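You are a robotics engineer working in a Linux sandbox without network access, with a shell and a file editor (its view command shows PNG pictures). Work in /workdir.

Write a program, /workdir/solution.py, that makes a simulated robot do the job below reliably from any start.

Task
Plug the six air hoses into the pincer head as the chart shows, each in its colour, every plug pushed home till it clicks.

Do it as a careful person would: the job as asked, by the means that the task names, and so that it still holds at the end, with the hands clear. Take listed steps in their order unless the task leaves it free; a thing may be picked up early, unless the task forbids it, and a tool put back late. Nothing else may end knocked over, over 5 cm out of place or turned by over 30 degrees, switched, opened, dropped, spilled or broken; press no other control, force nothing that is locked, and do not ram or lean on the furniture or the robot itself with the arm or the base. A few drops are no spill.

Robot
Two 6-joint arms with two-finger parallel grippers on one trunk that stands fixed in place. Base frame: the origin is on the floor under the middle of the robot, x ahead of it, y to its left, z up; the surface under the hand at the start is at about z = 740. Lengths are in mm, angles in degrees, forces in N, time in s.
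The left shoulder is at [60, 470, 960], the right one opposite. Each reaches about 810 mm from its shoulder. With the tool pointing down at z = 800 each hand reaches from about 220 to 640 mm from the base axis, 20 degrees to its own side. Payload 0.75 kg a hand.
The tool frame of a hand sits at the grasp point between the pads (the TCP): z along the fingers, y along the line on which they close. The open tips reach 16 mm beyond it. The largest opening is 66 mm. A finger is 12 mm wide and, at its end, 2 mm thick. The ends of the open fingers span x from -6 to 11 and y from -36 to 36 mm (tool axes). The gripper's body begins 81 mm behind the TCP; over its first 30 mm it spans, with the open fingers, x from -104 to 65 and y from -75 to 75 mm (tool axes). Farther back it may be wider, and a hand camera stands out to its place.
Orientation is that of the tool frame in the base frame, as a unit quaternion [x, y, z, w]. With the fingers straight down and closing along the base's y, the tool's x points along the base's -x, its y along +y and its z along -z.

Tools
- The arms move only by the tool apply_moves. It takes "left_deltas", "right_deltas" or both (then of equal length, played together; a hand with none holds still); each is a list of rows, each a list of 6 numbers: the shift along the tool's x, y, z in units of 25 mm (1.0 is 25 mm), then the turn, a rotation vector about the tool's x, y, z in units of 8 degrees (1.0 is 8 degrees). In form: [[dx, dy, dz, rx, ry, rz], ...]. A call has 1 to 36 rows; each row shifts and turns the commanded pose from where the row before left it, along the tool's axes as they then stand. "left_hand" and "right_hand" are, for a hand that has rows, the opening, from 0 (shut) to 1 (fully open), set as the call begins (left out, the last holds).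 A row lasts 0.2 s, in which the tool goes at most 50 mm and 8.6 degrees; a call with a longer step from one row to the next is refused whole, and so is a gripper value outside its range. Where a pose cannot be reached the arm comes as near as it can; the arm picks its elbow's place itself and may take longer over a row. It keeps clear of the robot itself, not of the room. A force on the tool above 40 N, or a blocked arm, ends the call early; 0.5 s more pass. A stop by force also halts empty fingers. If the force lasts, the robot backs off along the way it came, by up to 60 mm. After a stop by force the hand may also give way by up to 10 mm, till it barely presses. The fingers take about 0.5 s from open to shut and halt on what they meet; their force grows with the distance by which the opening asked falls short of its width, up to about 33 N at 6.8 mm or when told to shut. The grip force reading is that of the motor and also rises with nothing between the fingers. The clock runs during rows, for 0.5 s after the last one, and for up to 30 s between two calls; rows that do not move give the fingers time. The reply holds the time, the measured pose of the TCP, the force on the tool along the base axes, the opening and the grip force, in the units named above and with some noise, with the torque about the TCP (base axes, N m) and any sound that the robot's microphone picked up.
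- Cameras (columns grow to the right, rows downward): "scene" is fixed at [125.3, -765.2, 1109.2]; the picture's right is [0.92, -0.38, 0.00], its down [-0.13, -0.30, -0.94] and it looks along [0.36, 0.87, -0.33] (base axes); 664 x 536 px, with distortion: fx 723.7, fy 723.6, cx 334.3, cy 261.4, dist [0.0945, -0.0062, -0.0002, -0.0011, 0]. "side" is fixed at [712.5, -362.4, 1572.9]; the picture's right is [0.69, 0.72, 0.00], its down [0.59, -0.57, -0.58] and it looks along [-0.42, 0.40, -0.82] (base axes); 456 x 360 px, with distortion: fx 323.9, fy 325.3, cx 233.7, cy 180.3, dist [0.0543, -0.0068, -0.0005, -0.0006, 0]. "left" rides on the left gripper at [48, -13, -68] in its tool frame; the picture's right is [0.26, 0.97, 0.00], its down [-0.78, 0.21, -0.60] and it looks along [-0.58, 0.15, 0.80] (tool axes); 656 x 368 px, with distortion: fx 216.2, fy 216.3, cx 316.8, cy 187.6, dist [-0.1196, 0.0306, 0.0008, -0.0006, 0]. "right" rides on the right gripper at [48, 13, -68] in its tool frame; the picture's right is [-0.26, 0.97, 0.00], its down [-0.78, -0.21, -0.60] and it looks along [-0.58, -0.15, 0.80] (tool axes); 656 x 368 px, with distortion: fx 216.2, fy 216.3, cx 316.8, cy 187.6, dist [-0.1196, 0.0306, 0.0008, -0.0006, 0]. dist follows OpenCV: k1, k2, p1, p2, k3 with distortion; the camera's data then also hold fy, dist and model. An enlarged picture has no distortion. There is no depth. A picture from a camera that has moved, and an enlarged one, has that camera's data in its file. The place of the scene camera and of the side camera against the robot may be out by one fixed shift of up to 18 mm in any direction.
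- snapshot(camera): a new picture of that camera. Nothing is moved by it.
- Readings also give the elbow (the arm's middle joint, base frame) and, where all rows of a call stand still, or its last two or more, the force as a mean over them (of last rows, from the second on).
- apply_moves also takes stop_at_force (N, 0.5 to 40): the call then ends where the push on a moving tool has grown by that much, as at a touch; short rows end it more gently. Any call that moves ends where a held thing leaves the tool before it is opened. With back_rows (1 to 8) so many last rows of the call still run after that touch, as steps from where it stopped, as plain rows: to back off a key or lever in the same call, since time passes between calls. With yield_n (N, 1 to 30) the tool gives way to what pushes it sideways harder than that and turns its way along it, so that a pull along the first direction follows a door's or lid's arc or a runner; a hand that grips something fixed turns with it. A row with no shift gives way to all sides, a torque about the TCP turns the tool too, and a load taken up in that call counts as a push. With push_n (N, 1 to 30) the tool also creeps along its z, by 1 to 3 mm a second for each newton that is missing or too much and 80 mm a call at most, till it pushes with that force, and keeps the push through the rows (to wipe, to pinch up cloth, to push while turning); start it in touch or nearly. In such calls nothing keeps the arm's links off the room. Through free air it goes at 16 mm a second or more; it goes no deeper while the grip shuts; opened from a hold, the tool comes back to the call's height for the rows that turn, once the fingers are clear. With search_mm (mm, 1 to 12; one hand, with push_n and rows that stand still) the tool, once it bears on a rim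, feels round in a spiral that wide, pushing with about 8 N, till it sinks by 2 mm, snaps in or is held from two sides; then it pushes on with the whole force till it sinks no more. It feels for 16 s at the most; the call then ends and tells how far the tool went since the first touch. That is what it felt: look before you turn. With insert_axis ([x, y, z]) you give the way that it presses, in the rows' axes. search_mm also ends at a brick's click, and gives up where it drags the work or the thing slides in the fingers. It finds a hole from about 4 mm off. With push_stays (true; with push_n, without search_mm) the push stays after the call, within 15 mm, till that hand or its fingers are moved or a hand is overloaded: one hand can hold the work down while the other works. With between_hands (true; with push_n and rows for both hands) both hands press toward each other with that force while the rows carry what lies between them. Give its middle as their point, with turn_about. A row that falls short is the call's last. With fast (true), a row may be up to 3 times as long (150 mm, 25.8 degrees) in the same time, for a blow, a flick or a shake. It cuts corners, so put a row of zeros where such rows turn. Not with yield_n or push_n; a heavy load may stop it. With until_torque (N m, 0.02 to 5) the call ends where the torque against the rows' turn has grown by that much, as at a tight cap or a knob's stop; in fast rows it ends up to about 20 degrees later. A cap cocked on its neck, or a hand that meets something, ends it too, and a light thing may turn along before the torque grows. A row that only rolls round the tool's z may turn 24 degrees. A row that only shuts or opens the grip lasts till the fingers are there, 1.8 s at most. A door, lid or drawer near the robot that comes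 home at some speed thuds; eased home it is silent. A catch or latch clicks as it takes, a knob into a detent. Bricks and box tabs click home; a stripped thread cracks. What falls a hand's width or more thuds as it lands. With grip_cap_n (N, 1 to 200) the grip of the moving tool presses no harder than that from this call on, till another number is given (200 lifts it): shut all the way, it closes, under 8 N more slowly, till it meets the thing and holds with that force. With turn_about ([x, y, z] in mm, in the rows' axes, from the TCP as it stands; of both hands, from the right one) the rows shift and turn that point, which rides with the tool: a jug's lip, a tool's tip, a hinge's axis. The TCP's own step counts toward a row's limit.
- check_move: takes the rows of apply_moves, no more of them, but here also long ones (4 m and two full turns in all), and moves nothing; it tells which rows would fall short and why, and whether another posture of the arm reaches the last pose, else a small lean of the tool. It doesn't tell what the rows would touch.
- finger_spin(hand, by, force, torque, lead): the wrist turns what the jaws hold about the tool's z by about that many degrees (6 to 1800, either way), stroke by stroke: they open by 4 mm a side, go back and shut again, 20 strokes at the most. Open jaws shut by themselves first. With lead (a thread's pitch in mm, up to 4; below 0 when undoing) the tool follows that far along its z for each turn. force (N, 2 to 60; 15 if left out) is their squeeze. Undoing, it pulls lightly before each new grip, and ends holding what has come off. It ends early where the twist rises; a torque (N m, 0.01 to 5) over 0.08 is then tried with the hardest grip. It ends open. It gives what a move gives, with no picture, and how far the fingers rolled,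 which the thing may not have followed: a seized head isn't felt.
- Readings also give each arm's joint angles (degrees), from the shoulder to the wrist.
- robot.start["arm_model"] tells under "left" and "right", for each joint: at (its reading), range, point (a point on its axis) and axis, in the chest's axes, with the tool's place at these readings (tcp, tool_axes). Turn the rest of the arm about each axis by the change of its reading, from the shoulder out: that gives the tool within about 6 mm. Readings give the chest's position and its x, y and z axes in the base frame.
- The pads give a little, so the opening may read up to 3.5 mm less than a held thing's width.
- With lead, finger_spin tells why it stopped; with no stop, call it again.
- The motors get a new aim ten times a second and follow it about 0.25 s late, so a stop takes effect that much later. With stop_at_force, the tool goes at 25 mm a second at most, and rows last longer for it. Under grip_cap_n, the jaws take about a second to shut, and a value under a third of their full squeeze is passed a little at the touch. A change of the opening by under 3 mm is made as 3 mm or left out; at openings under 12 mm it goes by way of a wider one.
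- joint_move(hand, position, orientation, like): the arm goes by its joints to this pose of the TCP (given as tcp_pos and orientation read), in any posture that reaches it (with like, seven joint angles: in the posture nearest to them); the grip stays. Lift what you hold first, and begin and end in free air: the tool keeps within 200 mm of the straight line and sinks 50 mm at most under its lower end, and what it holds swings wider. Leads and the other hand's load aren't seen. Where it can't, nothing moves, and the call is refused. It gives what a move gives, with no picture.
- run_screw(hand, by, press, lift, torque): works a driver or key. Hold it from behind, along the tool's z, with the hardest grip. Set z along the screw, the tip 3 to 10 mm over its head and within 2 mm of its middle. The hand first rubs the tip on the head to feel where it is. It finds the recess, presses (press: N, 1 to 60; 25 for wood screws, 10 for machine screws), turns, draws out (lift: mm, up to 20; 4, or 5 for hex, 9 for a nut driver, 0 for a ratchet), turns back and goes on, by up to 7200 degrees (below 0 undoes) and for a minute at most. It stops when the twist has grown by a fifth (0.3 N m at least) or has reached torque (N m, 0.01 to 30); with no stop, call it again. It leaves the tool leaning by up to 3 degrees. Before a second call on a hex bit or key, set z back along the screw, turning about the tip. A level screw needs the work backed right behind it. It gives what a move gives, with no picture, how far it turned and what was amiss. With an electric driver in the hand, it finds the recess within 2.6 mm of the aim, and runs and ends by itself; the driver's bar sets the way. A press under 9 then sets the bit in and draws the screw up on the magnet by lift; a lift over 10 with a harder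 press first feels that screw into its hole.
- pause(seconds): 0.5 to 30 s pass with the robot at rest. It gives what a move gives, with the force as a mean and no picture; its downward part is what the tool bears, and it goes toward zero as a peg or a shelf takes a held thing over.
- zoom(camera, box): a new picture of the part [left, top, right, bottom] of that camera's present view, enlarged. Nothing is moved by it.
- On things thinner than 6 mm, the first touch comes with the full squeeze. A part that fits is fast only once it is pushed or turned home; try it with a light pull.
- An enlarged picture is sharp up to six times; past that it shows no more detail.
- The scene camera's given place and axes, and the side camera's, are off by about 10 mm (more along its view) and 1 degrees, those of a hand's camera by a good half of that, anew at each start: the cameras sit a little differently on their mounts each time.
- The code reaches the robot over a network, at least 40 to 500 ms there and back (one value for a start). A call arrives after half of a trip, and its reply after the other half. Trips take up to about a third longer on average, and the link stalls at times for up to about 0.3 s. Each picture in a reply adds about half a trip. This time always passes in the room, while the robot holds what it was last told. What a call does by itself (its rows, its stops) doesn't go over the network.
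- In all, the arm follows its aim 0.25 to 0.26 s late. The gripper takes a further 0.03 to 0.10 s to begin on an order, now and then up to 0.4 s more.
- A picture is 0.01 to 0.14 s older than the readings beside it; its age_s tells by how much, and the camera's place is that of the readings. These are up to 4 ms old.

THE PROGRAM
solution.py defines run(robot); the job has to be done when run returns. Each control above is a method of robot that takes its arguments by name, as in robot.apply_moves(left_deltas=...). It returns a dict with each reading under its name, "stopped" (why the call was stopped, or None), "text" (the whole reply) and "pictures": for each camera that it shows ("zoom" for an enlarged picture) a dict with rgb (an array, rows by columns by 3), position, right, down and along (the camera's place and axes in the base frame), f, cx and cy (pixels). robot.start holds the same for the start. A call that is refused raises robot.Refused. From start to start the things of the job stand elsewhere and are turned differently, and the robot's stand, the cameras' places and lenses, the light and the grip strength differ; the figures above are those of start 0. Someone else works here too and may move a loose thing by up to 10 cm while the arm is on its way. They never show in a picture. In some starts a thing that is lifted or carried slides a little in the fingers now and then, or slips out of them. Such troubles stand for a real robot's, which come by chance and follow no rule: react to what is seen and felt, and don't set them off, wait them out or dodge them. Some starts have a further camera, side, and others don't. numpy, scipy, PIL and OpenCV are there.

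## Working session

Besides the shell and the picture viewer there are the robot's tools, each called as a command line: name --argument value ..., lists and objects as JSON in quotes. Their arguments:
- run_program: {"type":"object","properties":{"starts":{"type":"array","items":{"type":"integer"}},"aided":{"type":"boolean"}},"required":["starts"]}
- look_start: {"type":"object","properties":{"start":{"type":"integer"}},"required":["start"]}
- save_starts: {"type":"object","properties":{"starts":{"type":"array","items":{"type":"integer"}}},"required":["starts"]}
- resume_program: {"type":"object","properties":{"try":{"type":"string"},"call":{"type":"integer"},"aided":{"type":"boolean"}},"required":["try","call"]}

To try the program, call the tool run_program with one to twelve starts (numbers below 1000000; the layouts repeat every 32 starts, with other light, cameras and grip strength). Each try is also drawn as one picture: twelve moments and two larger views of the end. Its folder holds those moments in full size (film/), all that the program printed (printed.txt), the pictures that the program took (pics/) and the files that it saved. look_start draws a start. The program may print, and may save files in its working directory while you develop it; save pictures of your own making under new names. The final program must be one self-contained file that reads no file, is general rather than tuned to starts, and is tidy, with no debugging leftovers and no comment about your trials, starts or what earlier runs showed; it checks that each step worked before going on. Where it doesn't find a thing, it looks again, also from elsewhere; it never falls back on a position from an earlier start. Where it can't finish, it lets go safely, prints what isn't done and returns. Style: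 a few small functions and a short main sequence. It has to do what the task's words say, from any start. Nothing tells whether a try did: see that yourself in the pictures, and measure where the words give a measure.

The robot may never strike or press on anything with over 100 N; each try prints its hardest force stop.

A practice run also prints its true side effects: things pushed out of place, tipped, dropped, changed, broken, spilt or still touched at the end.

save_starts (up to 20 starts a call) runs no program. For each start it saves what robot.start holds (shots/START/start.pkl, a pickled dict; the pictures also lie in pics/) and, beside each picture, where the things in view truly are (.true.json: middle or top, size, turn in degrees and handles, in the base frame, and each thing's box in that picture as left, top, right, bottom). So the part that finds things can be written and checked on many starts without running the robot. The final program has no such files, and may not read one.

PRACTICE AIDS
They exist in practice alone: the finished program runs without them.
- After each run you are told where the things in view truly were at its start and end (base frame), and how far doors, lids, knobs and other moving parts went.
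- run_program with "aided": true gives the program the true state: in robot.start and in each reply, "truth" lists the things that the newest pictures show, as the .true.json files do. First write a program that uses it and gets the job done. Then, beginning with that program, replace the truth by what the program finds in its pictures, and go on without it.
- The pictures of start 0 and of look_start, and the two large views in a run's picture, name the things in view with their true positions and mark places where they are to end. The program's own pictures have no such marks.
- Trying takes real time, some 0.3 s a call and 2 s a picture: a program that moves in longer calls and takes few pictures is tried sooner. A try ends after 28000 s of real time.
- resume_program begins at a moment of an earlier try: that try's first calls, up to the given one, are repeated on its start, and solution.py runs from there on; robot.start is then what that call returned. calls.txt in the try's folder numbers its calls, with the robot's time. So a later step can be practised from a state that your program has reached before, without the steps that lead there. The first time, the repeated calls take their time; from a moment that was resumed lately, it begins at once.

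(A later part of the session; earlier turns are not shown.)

```bash
cd /workdir && cat src/50_plug.py src/60_cell.py src/65_find.py src/68_plan.py
```

```text
# ---------------------------------------------------------------- plugs

TINT = {"red": np.array([1.0, -0.7, -0.3]), "blue": np.array([-0.8, -0.1, 0.9])}
TIP, SHOULDER, RADIUS = 21.0, 9.0, 6.8
HUE, DARK, ANY = range(3)


class Plug:
    """A plug's colour, its centre, and its axis, which points to the tip."""

    def __init__(self, colour, centre, axis, score=0):
        self.colour, self.centre, self.axis, self.score = colour, centre, axis, score

    def at(self, s):
        return self.centre + s * self.axis

    def moved(self, M):
        return Plug(self.colour, apply(M, self.centre), M[:3, :3] @ self.axis, self.score)
    def __repr__(self): return f'{self.colour}{self.centre}h{heading(self.axis):.0f}p{np.degrees(np.arcsin(self.axis[2])):.0f}s{self.score:.2f}'  #D


def plug_edges():
    """Edges of a plug: along its axis, radius, place across it, outward step (along, radial), kind."""
    edges = []
    for t in np.linspace(-0.8, 0.8, 7):
        edges += [(s, RADIUS, t, out, 0, kind) for s, out, kind in ((-8, 1, HUE), (3, -1, DARK), (5, 1, DARK), (9, 1, ANY))]
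    for t in (-1, 1):
        edges += [(s, RADIUS, t, 0, 1, HUE) for s in (-16.5, -15, -13, -11, -9.5)]
        edges += [(s, RADIUS + s + 18, t, -0.7, 0.7, HUE) for s in (-19, -20)]
        edges += [(s, RADIUS, t, 0, 1, DARK) for s in (3.7, 4.3)] + [(s, RADIUS, t, 0, 1, ANY) for s in (6, 7, 8)]
        edges += [(s, 2.95, t, 0, 1, ANY) for s in (12, 14, 16, 18)] + [(20, 2, t, 0.7, 0.7, ANY)]
    return np.array(edges, float)


EDGES = plug_edges()


def on_plug(eye, centre, axis, places):
    """Points on the side of the plug that faces the eye, for many poses at once."""
    centre, axis = centre[..., None, :], axis[..., None, :]
    towards = eye - centre - ((eye - centre) * axis).sum(-1, keepdims=True) * axis
    s, r, t = places.T[:3, :, None]
    angle = np.arcsin(t) * (1 - 2 / np.pi * r / np.maximum(norm(towards)[..., None], 20))
    return centre + s * axis + r * (np.cos(angle) * unit(towards) + np.sin(angle) * np.cross(axis, unit(towards)))


def edge_strength(view, colour, centre, axis, width):
    """For each pose and edge, how clearly the picture shows it (about 0 to 1)."""
    width = max(width, 1.2 * np.median(norm(centre - view.eye)) / view.f)
    step = np.c_[EDGES[:, 3:5], np.zeros(len(EDGES))] * width
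    inner, outer = (view.sample(view.project(on_plug(view.eye, centre, axis, EDGES[:, :3] + k * step))) for k in (-1, 1))
    change = np.nan_to_num(np.log((inner + 12) / (outer + 12)))
    return np.tanh(np.select([EDGES[:, 5] == HUE, EDGES[:, 5] == DARK],
                             [change @ TINT[colour] / 0.6, -change.mean(-1) / 0.5], norm(change) / 0.8))


def fit_plug(views, guess, spread, penalty=lambda centres, axes: 0, rounds=20):
    """Search round a guess for the pose whose edges show best in these views."""
    random = np.random.default_rng(0)
    mean, cov = np.r_[guess.centre, guess.axis], np.diag(np.square(np.repeat(spread, 3)))
    for width in np.r_[np.geomspace(1.2, 0.22, rounds - 4), [0.22] * 4]:
        poses = random.multivariate_normal(mean, cov, 500)
        poses[0] = mean
        poses[:, 3:] = unit(poses[:, 3:])
        scores = np.mean([edge_strength(view, guess.colour, poses[:, :3], poses[:, 3:], width) for view in views], (0, 2))
        best = np.argsort(penalty(poses[:, :3], poses[:, 3:]) - scores)[:40]
        mean = poses[best].mean(0)
        cov = 0.25 * cov + 0.9 * np.cov(poses[best].T)
    return Plug(guess.colour, mean[:3], unit(mean[3:]), scores[best].mean())


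def find_hole(view, point):
    """Where the picture shows the port expected at point, and how much of its rim is in sight."""
    grid = np.arange(-4, 4.1, 0.2)
    middles = point + np.stack(np.meshgrid(grid, grid, [0]), -1).reshape(-1, 1, 3)
    rim = np.array([rot(Z, a) @ X for a in range(0, 360, 15)])
    inner, outer = (np.nan_to_num(view.sample(view.project(middles + r * rim)).min(-1)) for r in (2.9, 4.3))
    contrast = np.tanh((outer - inner) / (np.median(outer) + 5) / 0.3)
    score = contrast.mean(1)
    top = score > score.max() - 0.03
    ray = unit(middles[top].mean((0, 1)) - view.eye)
    return view.eye + ray * (ray @ (point - view.eye)), (contrast[score.argmax()] > 0.25).mean()


# ---------------------------------------------------------------- moving about

def ground(points, plugged=(), margin=0, wary=False):
    """Height of the solids under these points, grown sideways by margin; if wary, with the hoses and the chart."""
    plugs = [(x - 7, x + 7, y - 7, y + 7, 31 + 50 * wary) for x, y, _ in (PORTS[name] for name in plugged)]
    boxes = np.vstack([BLOCKS, *plugs, *CHART_ROOM[:3 * wary]])
    p = np.asarray(points)[..., None, :2]
    inside = ((p > boxes[:, [0, 2]] - margin) & (p < boxes[:, [1, 3]] + margin)).all(-1)
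    return np.where(inside, boxes[:, 4], TABLE).max(-1)


def clearance(M, opening, *surroundings):
    """Height of the hand above the things under it."""
    points = apply(M, hand_outline(opening))
    return (points[:, 2] - ground(points, *surroundings)).min()


def route(arm, M, shares, gap):
    """Joint waypoints to M: the TCP on a straight line, raised where the hand needs it."""
    joints, line = arm.q + np.outer(shares, arm.joints(M) - arm.q), arm.pose[:3, 3] + np.outer(shares, (M - arm.pose)[:3, 3])
    lack = [gap - clearance(arm.at(arm.with_wrist(q, p)), arm.width, arm.plugged, 20, True) for q, p in zip(joints, line)]
    steps = abs(np.arange(len(shares)) - np.arange(len(shares))[:, None])
    lift = np.clip((lack - 15.0 * np.maximum(steps - 1, 0)).max(1), 0, None)
    if lift.max() > 0: log('route', arm.side, len(shares), 'lift', lift.max().round(), lift[0].round(), lift[-1].round())  #D
    return [arm.with_wrist(q, p + up * Z) for q, p, up in zip(joints, line, lift)] + [joints[-1]]


def travel(goals, gap=25, opening=None, still=1, gently=False):
    """Take one arm or both through free air to their goals; gently, so that what hangs from a hand does not swing."""
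    n = 2 + int(max(max(norm((M - arm.pose)[:3, 3]) / 25, abs(arm.joints(M) - arm.q).max() / 5.5) for arm, M in goals.items()))
    shares = np.polyval([6, -15, 10, 0, 0, 0], np.linspace(0, 1, 34)) if gently else np.linspace(0, 1, n)
    options = {arm.side + "_hand": opening / 66 for arm in goals if opening and not arm.held}
    send({arm: arm.rows(route(arm, M, shares, gap), 30) for arm, M in goals.items()}, still, **options)


def overlook(arm, x=50, y=260):
    """A pose from which the hand's camera looks down on a place; y counts towards the arm's own side."""
    poses = (frame(leaning(yaw * arm.sign, 42, 180), (x - back, -(y + 100) * arm.sign, 150))
             for yaw in (90, 70) for back in (0, 30, 60, 90))
    return max(poses, key=lambda M: min(arm.room(M), 4))


def park(*arms):
    """Take these arms out of the way, to where they see the loose hoses."""
    goals = {arm: overlook(arm) for arm in arms}
    if any(norm((M - arm.pose)[:3, 3]) > 20 for arm, M in goals.items()):
        travel(goals, gap=60, opening=66, still=3)


# ---------------------------------------------------------------- calibration

def locate_head(arms):
    """Find the head roughly and make it the origin for both arms. Gives the arm that saw it."""
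    for side, x, y in (("left", 0, 40), ("right", 0, -40), ("left", 70, 110), ("right", 70, -110),
                       ("left", -60, 0), ("right", -60, 0)):
        arm = arms[side]
        travel({arm: frame(leaning(20 * arm.sign, 10), (x, y, 170))}, opening=66, still=3)
        view = arm.zoom([100, 0, 540, 250])
        camera = find_head(view)
        if camera is not None:
            change = camera @ inv(view.pose)
            for each in arms.values():
                each.base = frame(rot(Z, heading(change[:2, 0])), change[:3, 3] * [1, 1, 0]) @ each.base
            return arm
        park(arm)
    raise Trouble("the pincer head was not found")


def facing(arm, R, point, distance, aside=0):
    """The tool pose with turn R whose camera sees the point above the fingers."""
    return frame(R, point - R @ apply(arm.mount, distance * unit(np.array([aside, -0.35, 1]))))


def calibrate(arm):
    """Look at the ports from many sides; fit the arm's base, joint offsets and camera mount to that."""
    sightings = []
    for yaw, tilt, roll in ((-30, 5, 0), (0, 30, 0), (0, 0, 0), (20, -20, 0), (50, 10, 0), (80, 30, 0), (90, 0, 0),
                            (110, 15, 0), (130, 25, 0), (130, 10, 180), (130, 40, 180), (100, 20, 180),
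                            (95, 45, 180), (70, 40, 180), (0, 45, 180), (-10, 25, 180)):
        poses = [facing(arm, leaning(yaw * arm.sign, tilt, roll), np.array([x, y * arm.sign, 0]), distance)
                 for x, y, distance in ((50, -10, 190), (40, -40, 170), (40, -60, 210), (30, -70, 160), (0, -100, 190))]
        poses = [M for M in poses if arm.room(M) > 3 and clearance(M, 66, (), 30, True) > 50]
        if poses:
            travel({arm: poses[0]}, gap=55, opening=66, still=3)
            view = arm.zoom([110, 0, 530, 236])
            sightings.append((view.reading, find_head(view)))
    log('sight', [int(c is not None) for r, c in sightings])  #D
    sightings = [(reading, camera) for reading, camera in sightings if camera is not None]
    if len(sightings) < 4:
        raise Trouble(f"the {arm.side} hand's camera did not see the head often enough")

    def residuals(x):
        gaps = [to_vec(inv(from_vec(x[:6]) @ arm.base @ forward(arm.side, reading + x[6:12])
                           @ arm.nominal_mount @ from_vec(x[12:])) @ camera) for reading, camera in sightings]
        likely = [30, 30, 5, 0.5, 0.5, 5] + [1, 1, 1, 2, 2, 2] + [6, 6, 8, 0.8, 0.8, 0.8]
        return np.r_[np.ravel(np.multiply(gaps, [5, 5, 5, 20, 20, 20])), x / likely]

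    fit = least_squares(residuals, np.zeros(18), loss="soft_l1", f_scale=2)
    x = fit.x
    arm.base, arm.offsets, arm.mount = from_vec(x[:6]) @ arm.base, x[6:12], arm.nominal_mount @ from_vec(x[12:])
    log('cal', arm.side, len(sightings), inv(arm.base)[:3, 3], x, 'res %.2f %.2f' % (np.median(abs(fit.fun[:-18])) / 5, abs(fit.fun[:-18]).max() / 5))  #D


def set_up(arms):
    park(*arms.values())
    first = locate_head(arms)
    for arm in sorted(arms.values(), key=lambda a: a is not first):
        calibrate(arm)
        park(arm)


# ---------------------------------------------------------------- finding loose plugs

def sleeve_spots(view, colour, distance):
    """Pixels where there is a patch of this colour as thick as a plug's sleeve."""
    scale = view.f / distance
    tint = np.clip(view.smooth @ TINT[colour] / np.percentile(view.smooth, 75), 0, None).astype(np.float32)
    disc = lambda mm: cv2.getStructuringElement(cv2.MORPH_ELLIPSE, (int(mm * scale) | 1,) * 2)
    thick = cv2.morphologyEx(tint, cv2.MORPH_OPEN, disc(6))
    patch = cv2.GaussianBlur(thick - cv2.morphologyEx(thick, cv2.MORPH_OPEN, disc(24)), (0, 0), 2 * scale)
    rows, columns = np.nonzero((patch == cv2.dilate(patch, disc(16))) & (patch > 0.06))
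    return np.c_[columns, rows][np.argsort(-patch[rows, columns])[:14]]


def resting(centres, axes):
    """A mild penalty for poses in which a plug would not lie flat on what is under it."""
    return 0.03 * np.tanh(abs(centres[:, 2] - ground(centres) - RADIUS) / 4) + 0.03 * np.tanh(abs(axes[:, 2]) / 0.1)


def plug_at(view, colour, pixel):
    """The best lying plug whose sleeve is at this pixel."""
    sleeves = [view.on_level(pixel, level + RADIUS) for level in (0, -35, TABLE)]
    sleeve = next((p for p in sleeves if ground(p, (), 3) + RADIUS >= p[2] - 1), sleeves[-1])
    poses = np.array([np.r_[sleeve + rot(Z, a) @ [13.5 + along, across, 0], rot(Z, a) @ X]
                      for a in range(0, 360, 12) for along in (-3, -1.5, 0, 1.5, 3) for across in (-2, 0, 2)])
    best = poses[edge_strength(view, colour, poses[:, :3], poses[:, 3:], 1.3).mean(1).argmax()]
    return fit_plug([view], Plug(colour, best[:3], best[3:]), (1.5, 0.1), resting, rounds=10)


def lying_plugs(arm, colour):
    """The plugs of this colour that lie under the hand's camera."""
    view = arm.zoom([90, 0, 566, 268])
    plugs = [plug_at(view, colour, pixel) for pixel in sleeve_spots(view, colour, view.eye[2] - TABLE)]
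    keep(view, 'survey', plugs)  #D
    return [plug for plug in plugs if plug.score > 0.33 and plug.centre[0] < 315 and ground(plug.centre, arm.plugged, 12) <= 0]


def survey(arms, colour, place):
    """The loose plugs of this colour that the arms see from where they are parked, or over another place."""
    plugs = []
    for arm in arms.values():
        if place:
            travel({arm: overlook(arm, *place)}, still=3)
        plugs += lying_plugs(arm, colour)
        park(arm)
    plugs.sort(key=lambda plug: -plug.score)
    return [plug for i, plug in enumerate(plugs) if all(norm(plug.centre - better.centre) > 15 for better in plugs[:i])]


def hanging_plug(views, colour, near):
    """The best plug that hangs near this point, or None. The second view tells how far it is from the first."""
    first, second = views
    distance, plugs = norm(first.eye - near), []
    for ray in unit(first.rays(sleeve_spots(first, colour, distance))):
        axes = [rot(ray, angle) @ -Z for angle in (0, -35, 35)]
        guesses = [Plug(colour, first.eye + distance * ray + 13.5 * axis, axis) for axis in axes]
        seen = max((fit_plug([first], guess, (6, 0.1), rounds=14) for guess in guesses), key=lambda plug: plug.score)
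        if seen.score > 0.25:
            centres = first.eye + np.outer(distance + np.arange(-70, 70), unit(seen.centre - first.eye))
            centre = centres[edge_strength(second, colour, centres, seen.axis + 0 * centres, 1.2).mean(1).argmax()]
            plugs.append(fit_plug(views, Plug(colour, centre, seen.axis), (1.5, 0.1)))
    log('hanging', near, plugs)  #D
    return max((plug for plug in plugs if plug.score > 0.36), key=lambda plug: plug.score, default=None)


# ---------------------------------------------------------------- choosing how to hold things

FINGER_END, GRIP_AT, OPENING, HOVER, RELAY_COST = np.array([4.0, 0, 16.3]), -4.0, 24, 130, 50
GOOD_GRIP = Plug(None, np.array([8.5, 0, 14]), unit(np.array([0.743, 0, 0.669])))


def grasp_pose(plug, lean, bank):
    """The tool leans by lean towards the lying plug's tip and is banked about the plug's axis."""
    pitch = np.degrees(np.arcsin(plug.axis[2]))
    R = rot(plug.axis, bank) @ leaning(heading(plug.axis), lean + pitch, 180)
    down = unit(R[:, 2] - (R[:, 2] @ plug.axis) * plug.axis)
    depth = RADIUS - 0.3 - 5 * abs(np.sin(np.radians(lean))) - (OPENING / 2 - 1) * abs(np.sin(np.radians(bank)))
    return frame(R, plug.at(GRIP_AT) + depth * down - R @ FINGER_END)


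def best_grasp(arm, plug):
    """The cost and the style of the best way to take a lying plug. Only a lean of 42 will do for plugging in."""
    options = [(np.inf, None)]
    for lean, extra in ((42, 0), (20, 34), (0, 30), (-20, 40)):
        for bank in (0, -8, 8, -16, 16, -24, 24)[:7 if extra else 5]:
            M = grasp_pose(plug, lean, bank)
            if min(arm.room(M), arm.room(shifted(M, 30 * Z))) > 3 and clearance(M, OPENING, arm.plugged, 4) > -3:
                options.append((abs(bank) + extra, (lean, bank)))
    return min(options, key=lambda option: option[0])


def holding(held, yaw, tip, axis=-Z):
    """The tool pose, leaning towards yaw, that gives the held plug this axis and puts its tip at this point."""
    R = leaning(yaw, 90 - heading(held.axis[[0, 2]]))
    R = rot(np.degrees(np.cross(R @ held.axis, axis))) @ R
    return frame(R, tip - R @ held.at(TIP))


def hovering(M):
    """From where to come down to M: above it and towards the arm, so as to stay beside the finished hoses."""
    return shifted(M, HOVER * Z - 45 * unit(M[:3, 2] * [1, 1, 0]))


def best_yaw(arm, port, neighbours=None, held=GOOD_GRIP):
    """The cost and the direction of the best way for this arm to lean over a port and push."""
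    neighbours = [PORTS[name] for name in neighbours or arm.plugged if name != port]
    options, outline = [(np.inf, None)], hand_outline(OPENING)
    for yaw in range(-10 * arm.sign, 121 * arm.sign, 10 * arm.sign):
        M = holding(held, yaw, PORTS[port] - 13 * Z)
        room = min(arm.room(M), arm.room(hovering(M)), arm.room(shifted(M, -70 * Z)) + 3)
        if room > 2:
            points = apply(M, outline[outline[:, 2] < -20])
            crowding = sum(np.exp(-(norm((points - p)[:, :2]) + 0.4 * (points[:, 2] - 30)).min() / 15) for p in neighbours)
            options.append((100 * crowding + 60 / room + abs(abs(yaw) - 70) / 15, yaw))
    return min(options, key=lambda option: option[0])


def efforts(arms, hoses):
    """What each end of each of these hoses, done in turn, costs in either hand. A row end can change hands."""
    cost, neighbours = {}, list(arms["left"].plugged)
    for number, ring in hoses:
        neighbours += [number, ring]
        cost.update({(arm, port): min(best_yaw(arm, port, neighbours)[0], 400) for arm in arms.values() for port in (number, ring)})
        if SPARE not in neighbours:
            cost.update({(arm, number): min(cost[arm, number], cost[arm.other, number] + RELAY_COST) for arm in arms.values()})
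    return cost


def pair_up(plugs):
    """Group the plugs by hose. Each comes with the side on which its partner lies: 1 left, -1 right, 0 unknown."""
    groups, rest = [], list(plugs)
    while rest:
        plug = rest.pop(0)
        groups.append([(plug, 0)])
        for other in rest:
            along, across = (other.centre - plug.centre) @ np.array([plug.axis, np.cross(Z, plug.axis)]).T
            if abs(along) < 20 and 30 < abs(across) < 62 and other.axis @ plug.axis > 0.8:
                groups[-1] = [(plug, np.sign(across)), (other, -np.sign(across))]
                rest.remove(other)
                break
    return groups


def ways_to_begin(arms, group, hoses, cost):
    """For each of these hoses, the best (cost, arm, plug, style, ports) to make it from this group of plugs."""
    ways = {hose: [(1000, None)] for hose in hoses}
    for plug, side in group:
        doubt = 250 * max(0, 0.45 - plug.score) + 60 * (ground(plug.centre, (), 5) > TABLE) + max(0, plug.centre[0] - 220) / 2
        for arm in arms.values():
            grasp, style = best_grasp(arm, plug)
            misses = sum(norm(plug.centre - place) < 15 for place in arm.misses)
            for hose in hoses:
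                for way, (own, other) in ((1, hose), (-1, hose[::-1])):
                    twist = 100 if side == -way * arm.sign else 40 * (side == 0) + 10 * (way < 0)
                    total = grasp + doubt + 50 * misses + twist + cost[arm, own] + cost[arm.other, other]
                    ways[hose].append((total, arm, plug, style, (own, other)))
    return [min(ways[hose], key=lambda way: way[0]) for hose in hoses]


def choose(arms, plugs, hoses):
    """How to begin the first hose so that suitable ones are left for the others of its colour, or None."""
    cost = efforts(arms, hoses)
    alike = [hose for hose in hoses if colour_of(hose) == colour_of(hoses[0])]
    table = [ways_to_begin(arms, group, alike, cost) for group in pair_up(plugs)]
    totals = np.reshape([[way[0] for way in row] for row in table], (-1, len(alike)))
    log('plugs', plugs, '\n', totals.T)  #D
    rows, columns = linear_sum_assignment(totals - 1000 * (np.arange(len(alike)) == 0))
    ways = [table[row][0] for row in rows[columns == 0]]
    return next((way[1:] for way in ways if way[1]), None)


def colour_of(hose):
    return hose[1].split()[1]
```

```bash
cd /workdir && cat src/70_pick.py src/75_insert.py src/80_job.py
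```

```text
# ---------------------------------------------------------------- picking a hose up

def shut_on(arm, plug):
    """Shut the fingers and make sure that the plug is between them."""
    arm.play([], opening=0, still=5)
    if not 10 < arm.width < 14.5:
        raise Trouble("the fingers missed the plug")
    held = plug.moved(inv(arm.pose))
    arm.held = Plug(plug.colour, held.centre * [1, 0, 1], unit(held.axis * [1, 0, 1]))
    log('shut', arm.held.centre, arm.held.axis * 10)  #D


def draw_away(arm, M):
    """Go to M. If something holds the hand back, ease off again. Tells whether it got there."""
    arm.straight(M)
    if norm(arm.force) < 15:
        return True
    log('SNAG')  #D
    arm.play([arm.q], start=arm.joints(M))
    return False


def get_free(arm):
    """Slip a hose off the hand by rising: forwards with the fingers tipping up, or else another way."""
    M = arm.pose
    ahead = unit(M[:3, 2] * [1, 1, 0])
    across = np.cross(ahead, Z)
    for shift, tipping in ((70 * ahead, 20), (-70 * ahead, -15), (60 * across, 0), (-60 * across, 0)):
        with contextlib.suppress(Trouble):
            arm.straight(shifted(M, shift / 3))
            if draw_away(arm, frame(rot(across, tipping) @ M[:3, :3], M[:3, 3] + shift + 90 * Z)):
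                return


def let_go(arm):
    """Open the fingers and draw them back."""
    arm.held = None
    arm.play([], opening=max(arm.width, 28), still=3)
    arm.pushing = None
    if not draw_away(arm, shifted(arm.pose, -60 * arm.pose[:3, 2] + 30 * Z)):
        get_free(arm)


def pick(arm, plug, style):
    """Check a lying plug from close by and take it. Tells whether there was one."""
    arm.misses.append(plug.centre)
    travel({arm: shifted(grasp_pose(plug, *style), 30 * Z)}, gap=15, opening=OPENING, still=3)
    view = arm.look(plug.centre, 50)
    log('near', arm.side, plug, style)  #D
    plug = fit_plug([view], plug, (3, 0.1), resting)
    log('near', plug); keep(view, 'near', plug)  #D
    if plug.score < 0.4:
        return False
    M = grasp_pose(plug, *style)
    arm.settle(shifted(M, 16 * Z), 1.5)
    arm.straight(M, step=5)
    shut_on(arm, plug)
    arm.misses.pop()
    arm.straight(shifted(arm.pose, 60 * Z), step=15)
    return True


def pick_hose(arms, hoses):
    """Take a loose hose for the first of these by one plug, looking in further places if need be."""
    for place in (None, None, (70, 30), (170, 340), (-60, 340)):
        park(*arms.values())
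        choice = choose(arms, survey(arms, colour_of(hoses[0]), place), hoses)
        if choice:
            arm, plug, style, (arm.port, arm.other.port) = choice
            if pick(arm, plug, style):
                return
    raise Trouble(f"no loose {colour_of(hoses[0])} hose was found")


# ---------------------------------------------------------------- getting the other end

def meeting_place(arm):
    """Where the free end of a hose is to hang: between the arms, above the finished hoses."""
    return apply((arm.base + arm.other.base) / 2, (350, 0, 0)) * [1, 1, 0] + 215 * Z


def curving(arm):
    """Which way along x the hose is to curve from this arm's plug."""
    return 1 if arm.port.isdigit() else -1


def hanging_pose(arm):
    """The tool pose from which the hose, curving its own way, hangs down to the meeting place."""
    R = leaning(80 * arm.sign, 85, 90 * arm.sign * curving(arm))
    return frame(R, meeting_place(arm) + 305 * Z + 55 * (R @ arm.held.axis) * [1, 1, 0] - R @ arm.held.centre)


def hang(arm):
    """Draw the hose up slowly beside the head, then carry it to the meeting place."""
    places = np.linspace(arm.pose[:3, 3], [meeting_place(arm)[0], -260 * arm.sign, 0], 8) * [1, 1, 0]
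    stages = ([frame(leaning(50 * arm.sign, tilt, 90 * arm.sign * curving(arm)), place + z * Z) for tilt, z in ((10, 230), (50, 545))]
              for place in places)
    for M in max(stages, key=lambda poses: min(6, *map(arm.room, poses))):
        if M[2, 3] > arm.pose[2, 3] + 60:
            travel({arm: M}, gently=M[2, 3] > 300)
    travel({arm: hanging_pose(arm)}, gently=True)


def close_in(arm, M, *distances):
    """Come up to the pose M along the open fingers, halting at these distances from it."""
    travel({arm: M @ frame(p=-55 * Z)}, gap=0, opening=32)
    for distance in distances:
        arm.straight(M @ frame(p=-distance * Z), step=6)


def catching_pose(arm, plug):
    """The hand is banked, so that its housing passes beside the hose; the pads set the plug straight."""
    poses = []
    for yaw in (75, 60, 45, 90):
        axis = unit(plug.axis - 0.3 * curving(arm) * arm.sign * rot(Z, yaw * arm.sign) @ Y)
        poses.append(holding(GOOD_GRIP, yaw * arm.sign, plug.at(-6) + (TIP + 6) * axis, axis))
    return max(poses, key=lambda M: min(arm.room(M), arm.room(M @ frame(p=-55 * Z)), 8))


def catch(arm):
    """Take the plug that hangs from the other hand, and bring that hand down beside this one."""
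    for height, swing_time in ((0, 2), (65, 2), (0, 20), (120, 2), (-60, 2)):
        spot, views = meeting_place(arm) + height * Z, []
        for yaw, wait in ((45, swing_time), (85, 0.5)):
            travel({arm: facing(arm, leaning(yaw * arm.sign, 48), spot, 200)}, opening=66)
            arm.robot.pause(seconds=wait)
            views.append(arm.look(spot, 100))
            keep(views[-1], 'hang', spot)  #D
        plug = hanging_plug(views, arm.other.held.colour, spot)
        if plug:
            break
    else:
        raise Trouble("the hose's free end was not seen")
    close_in(arm, catching_pose(arm, plug), 32, 14, 0)
    shut_on(arm, plug)
    travel({arm.other: frame(leaning(-75 * arm.sign, 48), plug.centre + [70 * curving(arm), 110 * arm.sign, 20])})


def hand_over(arm):
    """Let the other hand lift the hose, and leave this hand's plug hanging under it."""
    R = leaning(75 * arm.sign, 60)
    travel({arm.other: hanging_pose(arm.other), arm: frame(R, meeting_place(arm) + 25 * Z - R @ arm.held.centre)})
    peek(arm, meeting_place(arm) + 150 * Z, 300, 'scene')  #D
    let_go(arm)


def badly_held(arm):
    """Whether the plug sits in the fingers in a way that will not do for plugging it in."""
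    return abs(heading(arm.held.axis[[0, 2]]) - 42) > 12


# ---------------------------------------------------------------- plugging in

FINGER_CORNER = np.array([9, 0, 16.3])
PUSHES = [(8, 0), (14, 0), (19, 0), (23, 0), (25, 2), (26, 4), (28, 2), (30, 0), (32, 0)]
PULLS = [(-6, 0), (-10, 2), (-14, 4), (-18, 4), (-22, 4), (-26, 4), (-30, 4)]


def watching(arm, point, yaw):
    """A pose from which this arm sees, past its own plug, a point that the other one leans over at this yaw."""
    R = leaning(arm.sign * max(65, 120 - abs(yaw)), 48)
    poses = (facing(arm, R, point, distance, -0.33 * arm.sign) for distance in (200, 230, 260))
    return max(poses, key=lambda M: min(arm.room(M), 3))


def measure(arm):
    """Find with both cameras how the plug sits in the fingers."""
    plug, tool = arm.plug, arm.pose
    views = [eye.look(plug.centre, 46) for eye in (arm, arm.other)]
    between_pads = lambda centres, axes: (apply(inv(tool), centres)[:, 1] / 8) ** 2 + (axes @ tool[:3, 1] / 0.3) ** 2
    fits = [fit_plug(views, plug, spread, between_pads) for spread in ((1, 0.03), (2.5, 0.1), (4, 0.2))]
    arm.held = max(fits, key=lambda fit: fit.score).moved(inv(tool))
    log('held', arm.held.centre, 'tip', arm.held.at(TIP), 'ang %.1f %.1f' % (heading(arm.held.axis[[0, 2]]), np.degrees(arm.held.axis[1])), [round(float(f.score), 2) for f in fits])  #D
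    for v in views: keep(v, 'held', arm.plug)  #D


def press(arm, point, steps, limit):
    """Push a point of the tool straight down (or pull it up), step by step, till the TCP passes this height or
    the plug clicks. A step is a force and a side force that goes round once, which frees a plug that jams."""
    M, aim, side = arm.pose, arm.q, np.zeros(3)
    for force, wiggle in [*steps, (0, 0)]:
        off = arm.pose[:3, 3] - M[:3, 3]
        if arm.plugged.get(arm.pushing) or (arm.pose[2, 3] - limit) * force < 0 or abs(arm.force[2]) > 35:
            force = wiggle = 0
        if not wiggle:
            side = np.clip(side - 0.6 * off * [1, 1, 0], -5, 5) * (force != 0)
        q = arm.joints(shifted(M, (off[2] - np.sign(force)) * Z))
        sides = [side] + [side + wiggle * rot(Z, a) @ X for a in range(0, 361, 30) if wiggle] + [side]
        start, aims = aim, [q + lead_for(arm.side, q, point, each - force * Z) for each in sides]
        arm.play([*np.linspace(start, aims[0], 3)[1:], *aims[1:]], start=start)
        log('     press', force, 'sunk %.1f' % (M[2, 3] - arm.pose[2, 3]), side, wiggle)  #D
        aim = aims[-1]
        if force == 0:
            return


def lean_over(arm, port, held=GOOD_GRIP):
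    cost, yaw = best_yaw(arm, port, held=held)
    log('PORT', port, arm.side, yaw, round(min(cost, 999)), arm.reply['time_s'])  #D
    if yaw is None:
        raise Trouble(f"port {port} is out of reach")
    return yaw


def standing(arm, port, colour=None):
    """The plug that is in this port."""
    return Plug(colour, PORTS[port] + (TIP - (12 if arm.plugged.get(port) else 7.5)) * Z, -Z)


def gap_towards(arm, port, direction):
    """How far from this port the next plug is in this direction."""
    others = (PORTS[name] - PORTS[port] for name in arm.plugged if name != port)
    return min((v @ direction for v in others if v @ direction > 0 and norm(np.cross(v, direction)) < 30), default=np.inf)


def feel_for_port(arm, M):
    """Set the plug's tip down at M, and else round about it, till it sinks in. Tells whether it did."""
    for radius, count in ((0, 1), (2.2, 6), (4.2, 10)):
        for angle in np.arange(count) * 360 / count:
            aim = shifted(M, radius * rot(Z, angle) @ X)
            arm.settle(shifted(aim, 3 * Z), 0.8)
            if not radius: keep(arm.look(PORTS[arm.pushing] + 15 * Z, 60), 'above', arm.plug, PORTS[arm.pushing]); log('above', arm.plug.at(TIP) - PORTS[arm.pushing])  #D
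            arm.straight(shifted(aim, -3 * Z), step=2)
            press(arm, arm.held.at(TIP), [(4, 0)], M[2, 3] - 6.5)
            if arm.plug.at(TIP)[2] < -2:
                press(arm, arm.held.at(TIP), [(8, 0), (12, 0), (12, 2)], M[2, 3] - 6.5)
                return arm.plug.at(TIP)[2] < -5
            log('PECK', radius, angle, arm.plug.at(TIP) - PORTS[arm.pushing])  #D
    return False


def start_plug(arm, port):
    """Bring the held plug over a port, push it in as far as it goes easily, let go, and see that it stays."""
    hole, colour, yaw, arm.pushing = PORTS[port], arm.held.colour, lean_over(arm, port, arm.held), port
    M, ahead = hovering(holding(arm.held, yaw, hole)), rot(Z, yaw) @ X
    travel({arm: M, arm.other: watching(arm.other, apply(M, arm.held.centre), yaw)}, still=3)
    measure(arm)
    if arm.other.held:  # draw the hose away from this hand's housing
        travel({arm.other: shifted(arm.other.pose, 100 * ahead - 25 * Z)})
    M = holding(arm.held, yaw, hole)
    # Come in low and go a little too far: that pushes aside a hose that leans over the port.
    arm.straight(shifted(M, (14 if gap_towards(arm, port, -ahead) > 150 else 40) * Z - 45 * ahead), step=15)
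    arm.straight(shifted(M, 14 * Z + min(20, gap_towards(arm, port, ahead) - 30) * ahead), step=10)
    if not feel_for_port(arm, M):
        raise Trouble(f"the plug did not enter port {port}")
    log('started', arm.plug.at(TIP) - hole)  #D
    arm.plugged.setdefault(port, False)
    let_go(arm)
    plug = standing(arm, port, colour)
    view = arm.look(plug.centre, 46)
    fit = fit_plug([view], plug, (1, 0.02), rounds=10)
    log('stands', fit.centre - plug.centre, '%.2f' % fit.score); keep(view, 'stands', fit)  #D
    if fit.score < 0.2:
        del arm.plugged[port]
        raise Trouble(f"the plug did not stay in port {port}")


def take_out(arm, port, colour):
    """Take the plug that is in a port and pull it out."""
    plug = standing(arm, port, colour)
    M = holding(GOOD_GRIP, lean_over(arm, port), plug.at(TIP))
    close_in(arm, M, 14)
    arm.settle(M, 1.2, 3)
    try:
        shut_on(arm, plug)
    finally:
        if arm.width < 14.5:
            del arm.plugged[port]
    press(arm, arm.held.at(TIP), PULLS, M[2, 3] + 7)
    arm.straight(shifted(M, 50 * Z), step=8)


def sweep(arm, port):
    """Move the held plug's tip from a port to all four sides, to shove away a hose that lies there."""
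    yaw = lean_over(arm, port)
    M = holding(arm.held, yaw, PORTS[port] + 3.5 * Z)
    for direction in (rot(Z, yaw + angle) @ X for angle in (180, 90, -90, 0)):
        arm.settle(M, 1.5, 3)
        arm.straight(shifted(M, min(22, gap_towards(arm, port, direction) - 26) * direction), step=6)
        arm.straight(shifted(arm.pose, 25 * Z), step=8)


def run_up(arm, port, M):
    """From where to come in to M: level if there is room, so as to push a leaning hose up rather than down."""
    back = -unit(M[:3, 2] * [1, 1, 0])
    room = gap_towards(arm, port, back) - 120 if norm((M - arm.pose)[:3, 3]) > 100 else 0
    starts = (shifted(M, distance * back + 8 * Z) for distance in (120, 80) if distance < room)
    return next((start for start in starts if arm.room(start) > 2), M @ frame(p=-55 * Z))


def push_home(arm, port, colour):
    """Shut the fingers round the hose behind a started plug and push on the plug's back till it clicks."""
    R = leaning(lean_over(arm, port), 48)
    M = frame(R, standing(arm, port).at(-TIP - 4) + unit(R[:, 2] * [1, 1, 0]) - R @ FINGER_CORNER)
    travel({arm: run_up(arm, port, M)}, gap=0, opening=22)
    arm.straight(shifted(M, 8 * Z), step=12)
    arm.settle(M, 1.2, 3)
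    arm.play([], opening=0, still=4)
    if arm.width < 0.8:
        del arm.plugged[port]
        raise Trouble(f"the plug has come out of port {port}")
    arm.straight(shifted(M, -7 * Z), step=2)
    log('contact', arm.pose[:3, 3] - M[:3, 3])  #D
    arm.pushing = port
    press(arm, FINGER_CORNER, PUSHES, M[2, 3] - 13)
    let_go(arm)
    if not arm.plugged[port]:
        take_out(arm, port, colour)
        sweep(arm, port)
        raise Trouble(f"the plug in port {port} did not click")
    log('HOME', port)  #D


# ---------------------------------------------------------------- the job

def must_change_hands(arm, port, neighbours=None):
    return best_yaw(arm, port, neighbours, arm.held or GOOD_GRIP)[0] > best_yaw(arm.other, port, neighbours)[0] + RELAY_COST


def take_both_ends(arms, hoses):
    """One step towards having a plug of the hose well held in each hand. Tells whether that is so already."""
    holders = [arm for arm in arms.values() if arm.held]
    if not holders:
        pick_hose(arms, hoses)
    elif len(holders) == 1:
        park(holders[0].other) if holders[0].pose[2, 3] < 150 else None
        hang(holders[0])
        catch(holders[0].other)
    elif any(map(badly_held, holders)):
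        arm = next(filter(badly_held, holders))
        hand_over(arm)
        catch(arm)
    else:
        return True


def next_step(arms, hoses):
    """Bring the first of these hoses one step on, from what the hands hold and what is in the ports."""
    (number, ring), colour, plugged = hoses[0], colour_of(hoses[0]), arms["left"].plugged
    holders = {arm.port: arm for arm in arms.values() if arm.held}
    filled = [port for port in (SPARE, number, ring) if port in plugged and (port in hoses[0] or not plugged[port])]
    if number in plugged and ring in plugged:
        port = ring if plugged[number] else number
        push_home(fetch(arms, port), port, colour)
    elif not filled:
        if take_both_ends(arms, hoses):
            start_plug(holders[ring], ring)
    elif holders:
        (arm,), port = holders.values(), number if ring in plugged else ring
        start_plug(arm, SPARE if port == number and SPARE not in plugged and must_change_hands(arm, port) else port)
    else:
        cost = efforts(arms, hoses[:1])
        arm = min(arms.values(), key=lambda arm: cost[arm, number] + cost[arm.other, ring])
        arm.port, arm.other.port = number, ring
        take_out(fetch(arms, number if ring in plugged and filled[0] == SPARE else filled[0]), filled[0], colour)


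def fetch(arms, port):
    """The arm that is handier at this port; the other one is taken out of its way."""
    arm = min(arms.values(), key=lambda arm: best_yaw(arm, port)[0])
    park(arm.other)
    return arm


def back_off(arms):
    """After trouble: raise the hands that are low, keeping the plugs that are not in a port."""
    stopped = arms["left"].reply["stopped"]
    for arm in arms.values():
        x, y, z = arm.pose[:3, 3]
        with contextlib.suppress(Trouble):
            if z < 70 and arm.held and arm.pushing not in arm.plugged:
                arm.straight(shifted(arm.pose, 50 * Z), step=15)
            elif z < 70:
                let_go(arm)
            elif stopped and z < 190 and x < 170 and abs(y) < 200:
                get_free(arm)


def connect(arms, hoses):
    """Plug the first of these hoses in, going on after trouble. Tells whether both its plugs clicked."""
    troubles = 0
    while troubles < 5 and not all(map(arms["left"].plugged.get, hoses[0])):
        try:
            next_step(arms, hoses)
        except Trouble as trouble:
            troubles += 1
            print(f"hose {hoses[0][0]}: {trouble}"[:60])
            log('TROUBLE', trouble, arms['left'].reply['time_s'])  #D
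            peek(arms['left'], [50, 0, 100], 450, 'scene')  #D
            back_off(arms)
    return all(map(arms["left"].plugged.get, hoses[0]))


def work_order(arms):
    """The chart's hoses; the spare port's own hose comes last if the one after it has to change hands."""
    return CHART[:4] + CHART[:3:-1] if must_change_hands(arms["left"], "6", PORTS.keys() - {"4"}) else CHART
```

```bash
cd /workdir && cat tr.sh lg.sh; ls runs | tail -15; for d in runs/043*; do echo $d; grep -h -E 'TROUBLE|SNAG|PECK' $d/log.txt | cut -c1-150; grep -h '^stands' $d/log.txt | awk '{printf "%s ", $NF}'; echo; done
```

```text
#!/bin/bash
# lines before the k-th trouble: tr.sh run k before [after]
f=runs/$1/log.txt; n=$(grep -n "^TROUBLE" $f | sed -n "$2p" | cut -d: -f1); [ -z "$n" ] && n=$(wc -l < $f)
sed -n "$((n-$3)),$((n+${4:-0}))p" $f | sed 's/ \+/ /g; s/\[ /[/g; s/stopped in row \([0-9]*\).*passed its limit at/STOP \1/; s/(the readings.*//; s/\.0\b//g' | cut -c1-${W:-135}
#!/bin/bash
# compact log
grep -v '^   [lr] \|  press\|^route\|^plugs\|^sight\|^ \+\[\|^near [rb][el][du]\|^HOME\|^above' runs/$1/log.txt | sed 's/ \+/ /g; s/\(hanging [^]]*\] [^,]*\),.*/\1/' | cut -c1-${2:-120}
040_start15
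041_start14
042_start1
043_start1
043_start13
043_start14
043_start15
043_start17
043_start18
043_start2
043_start21
043_start3
043_start31
043_start4
043_start5
runs/043_start1
0.56 0.59 0.46 0.55 0.56 0.61 0.58 0.49 0.58 0.53 0.61 0.52 0.53 0.52 
runs/043_start13
TROUBLE stopped in row 4 (left hand): the force on the tool passed its limit at 46 N (the readings are from after the stop); the commanded pose is now
TROUBLE the plug in port 2 did not click 984.6
TROUBLE the plug in port 2 did not click 1115.3
0.61 0.58 0.46 0.61 0.57 0.61 0.59 0.57 0.49 0.56 0.61 0.58 0.52 0.53 
runs/043_start14
0.63 0.66 0.50 0.60 0.60 0.66 0.50 0.58 0.64 0.60 0.48 0.58 
runs/043_start15
PECK 0 0.0 [ 2.   2.  -1.2]
0.62 0.66 0.50 0.58 0.60 0.62 0.52 0.54 0.49 0.49 0.62 0.64 0.62 
runs/043_start17
0.63 0.59 0.48 0.51 0.55 0.61 0.46 0.56 0.50 0.46 0.53 0.62 0.52 
runs/043_start18
0.60 0.59 0.52 0.60 0.59 0.60 0.49 0.51 0.61 0.60 0.46 0.53 
runs/043_start2
PECK 0 0.0 [-2.3  1.6 -0.7]
SNAG
0.64 0.66 0.50 0.62 0.58 0.60 0.50 0.54 0.48 0.46 0.46 0.64 0.58 
runs/043_start21
0.57 0.49 0.45 0.40 0.62 0.54 0.58 0.47 0.52 0.44 0.40 0.61 0.65 0.52 
runs/043_start3
TROUBLE stopped in row 20 (left hand): the held thing left the tool; the commanded pose is now the measured one 1327.4
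TROUBLE stopped in row 6 (right hand): the force on the tool passed its limit at 40 N (the readings are from after the stop); the commanded pose is no
PECK 0 0.0 [-2.3  1.9 -1.2]
0.61 0.65 0.47 0.61 0.59 0.44 0.61 0.49 0.51 0.60 0.49 0.50 0.55 0.60 0.56 
runs/043_start31
0.60 0.66 0.49 0.58 0.64 0.59 0.65 0.52 0.55 0.61 0.56 0.63 0.46 0.58 
runs/043_start4
0.63 0.61 0.52 0.59 0.64 0.60 0.55 0.50 0.58 0.58 0.60 0.48 0.61 
runs/043_start5
0.57 0.61 0.46 0.56 0.57 0.59 0.63 0.46 0.57 0.54 0.63 0.56 0.49 0.54 
```

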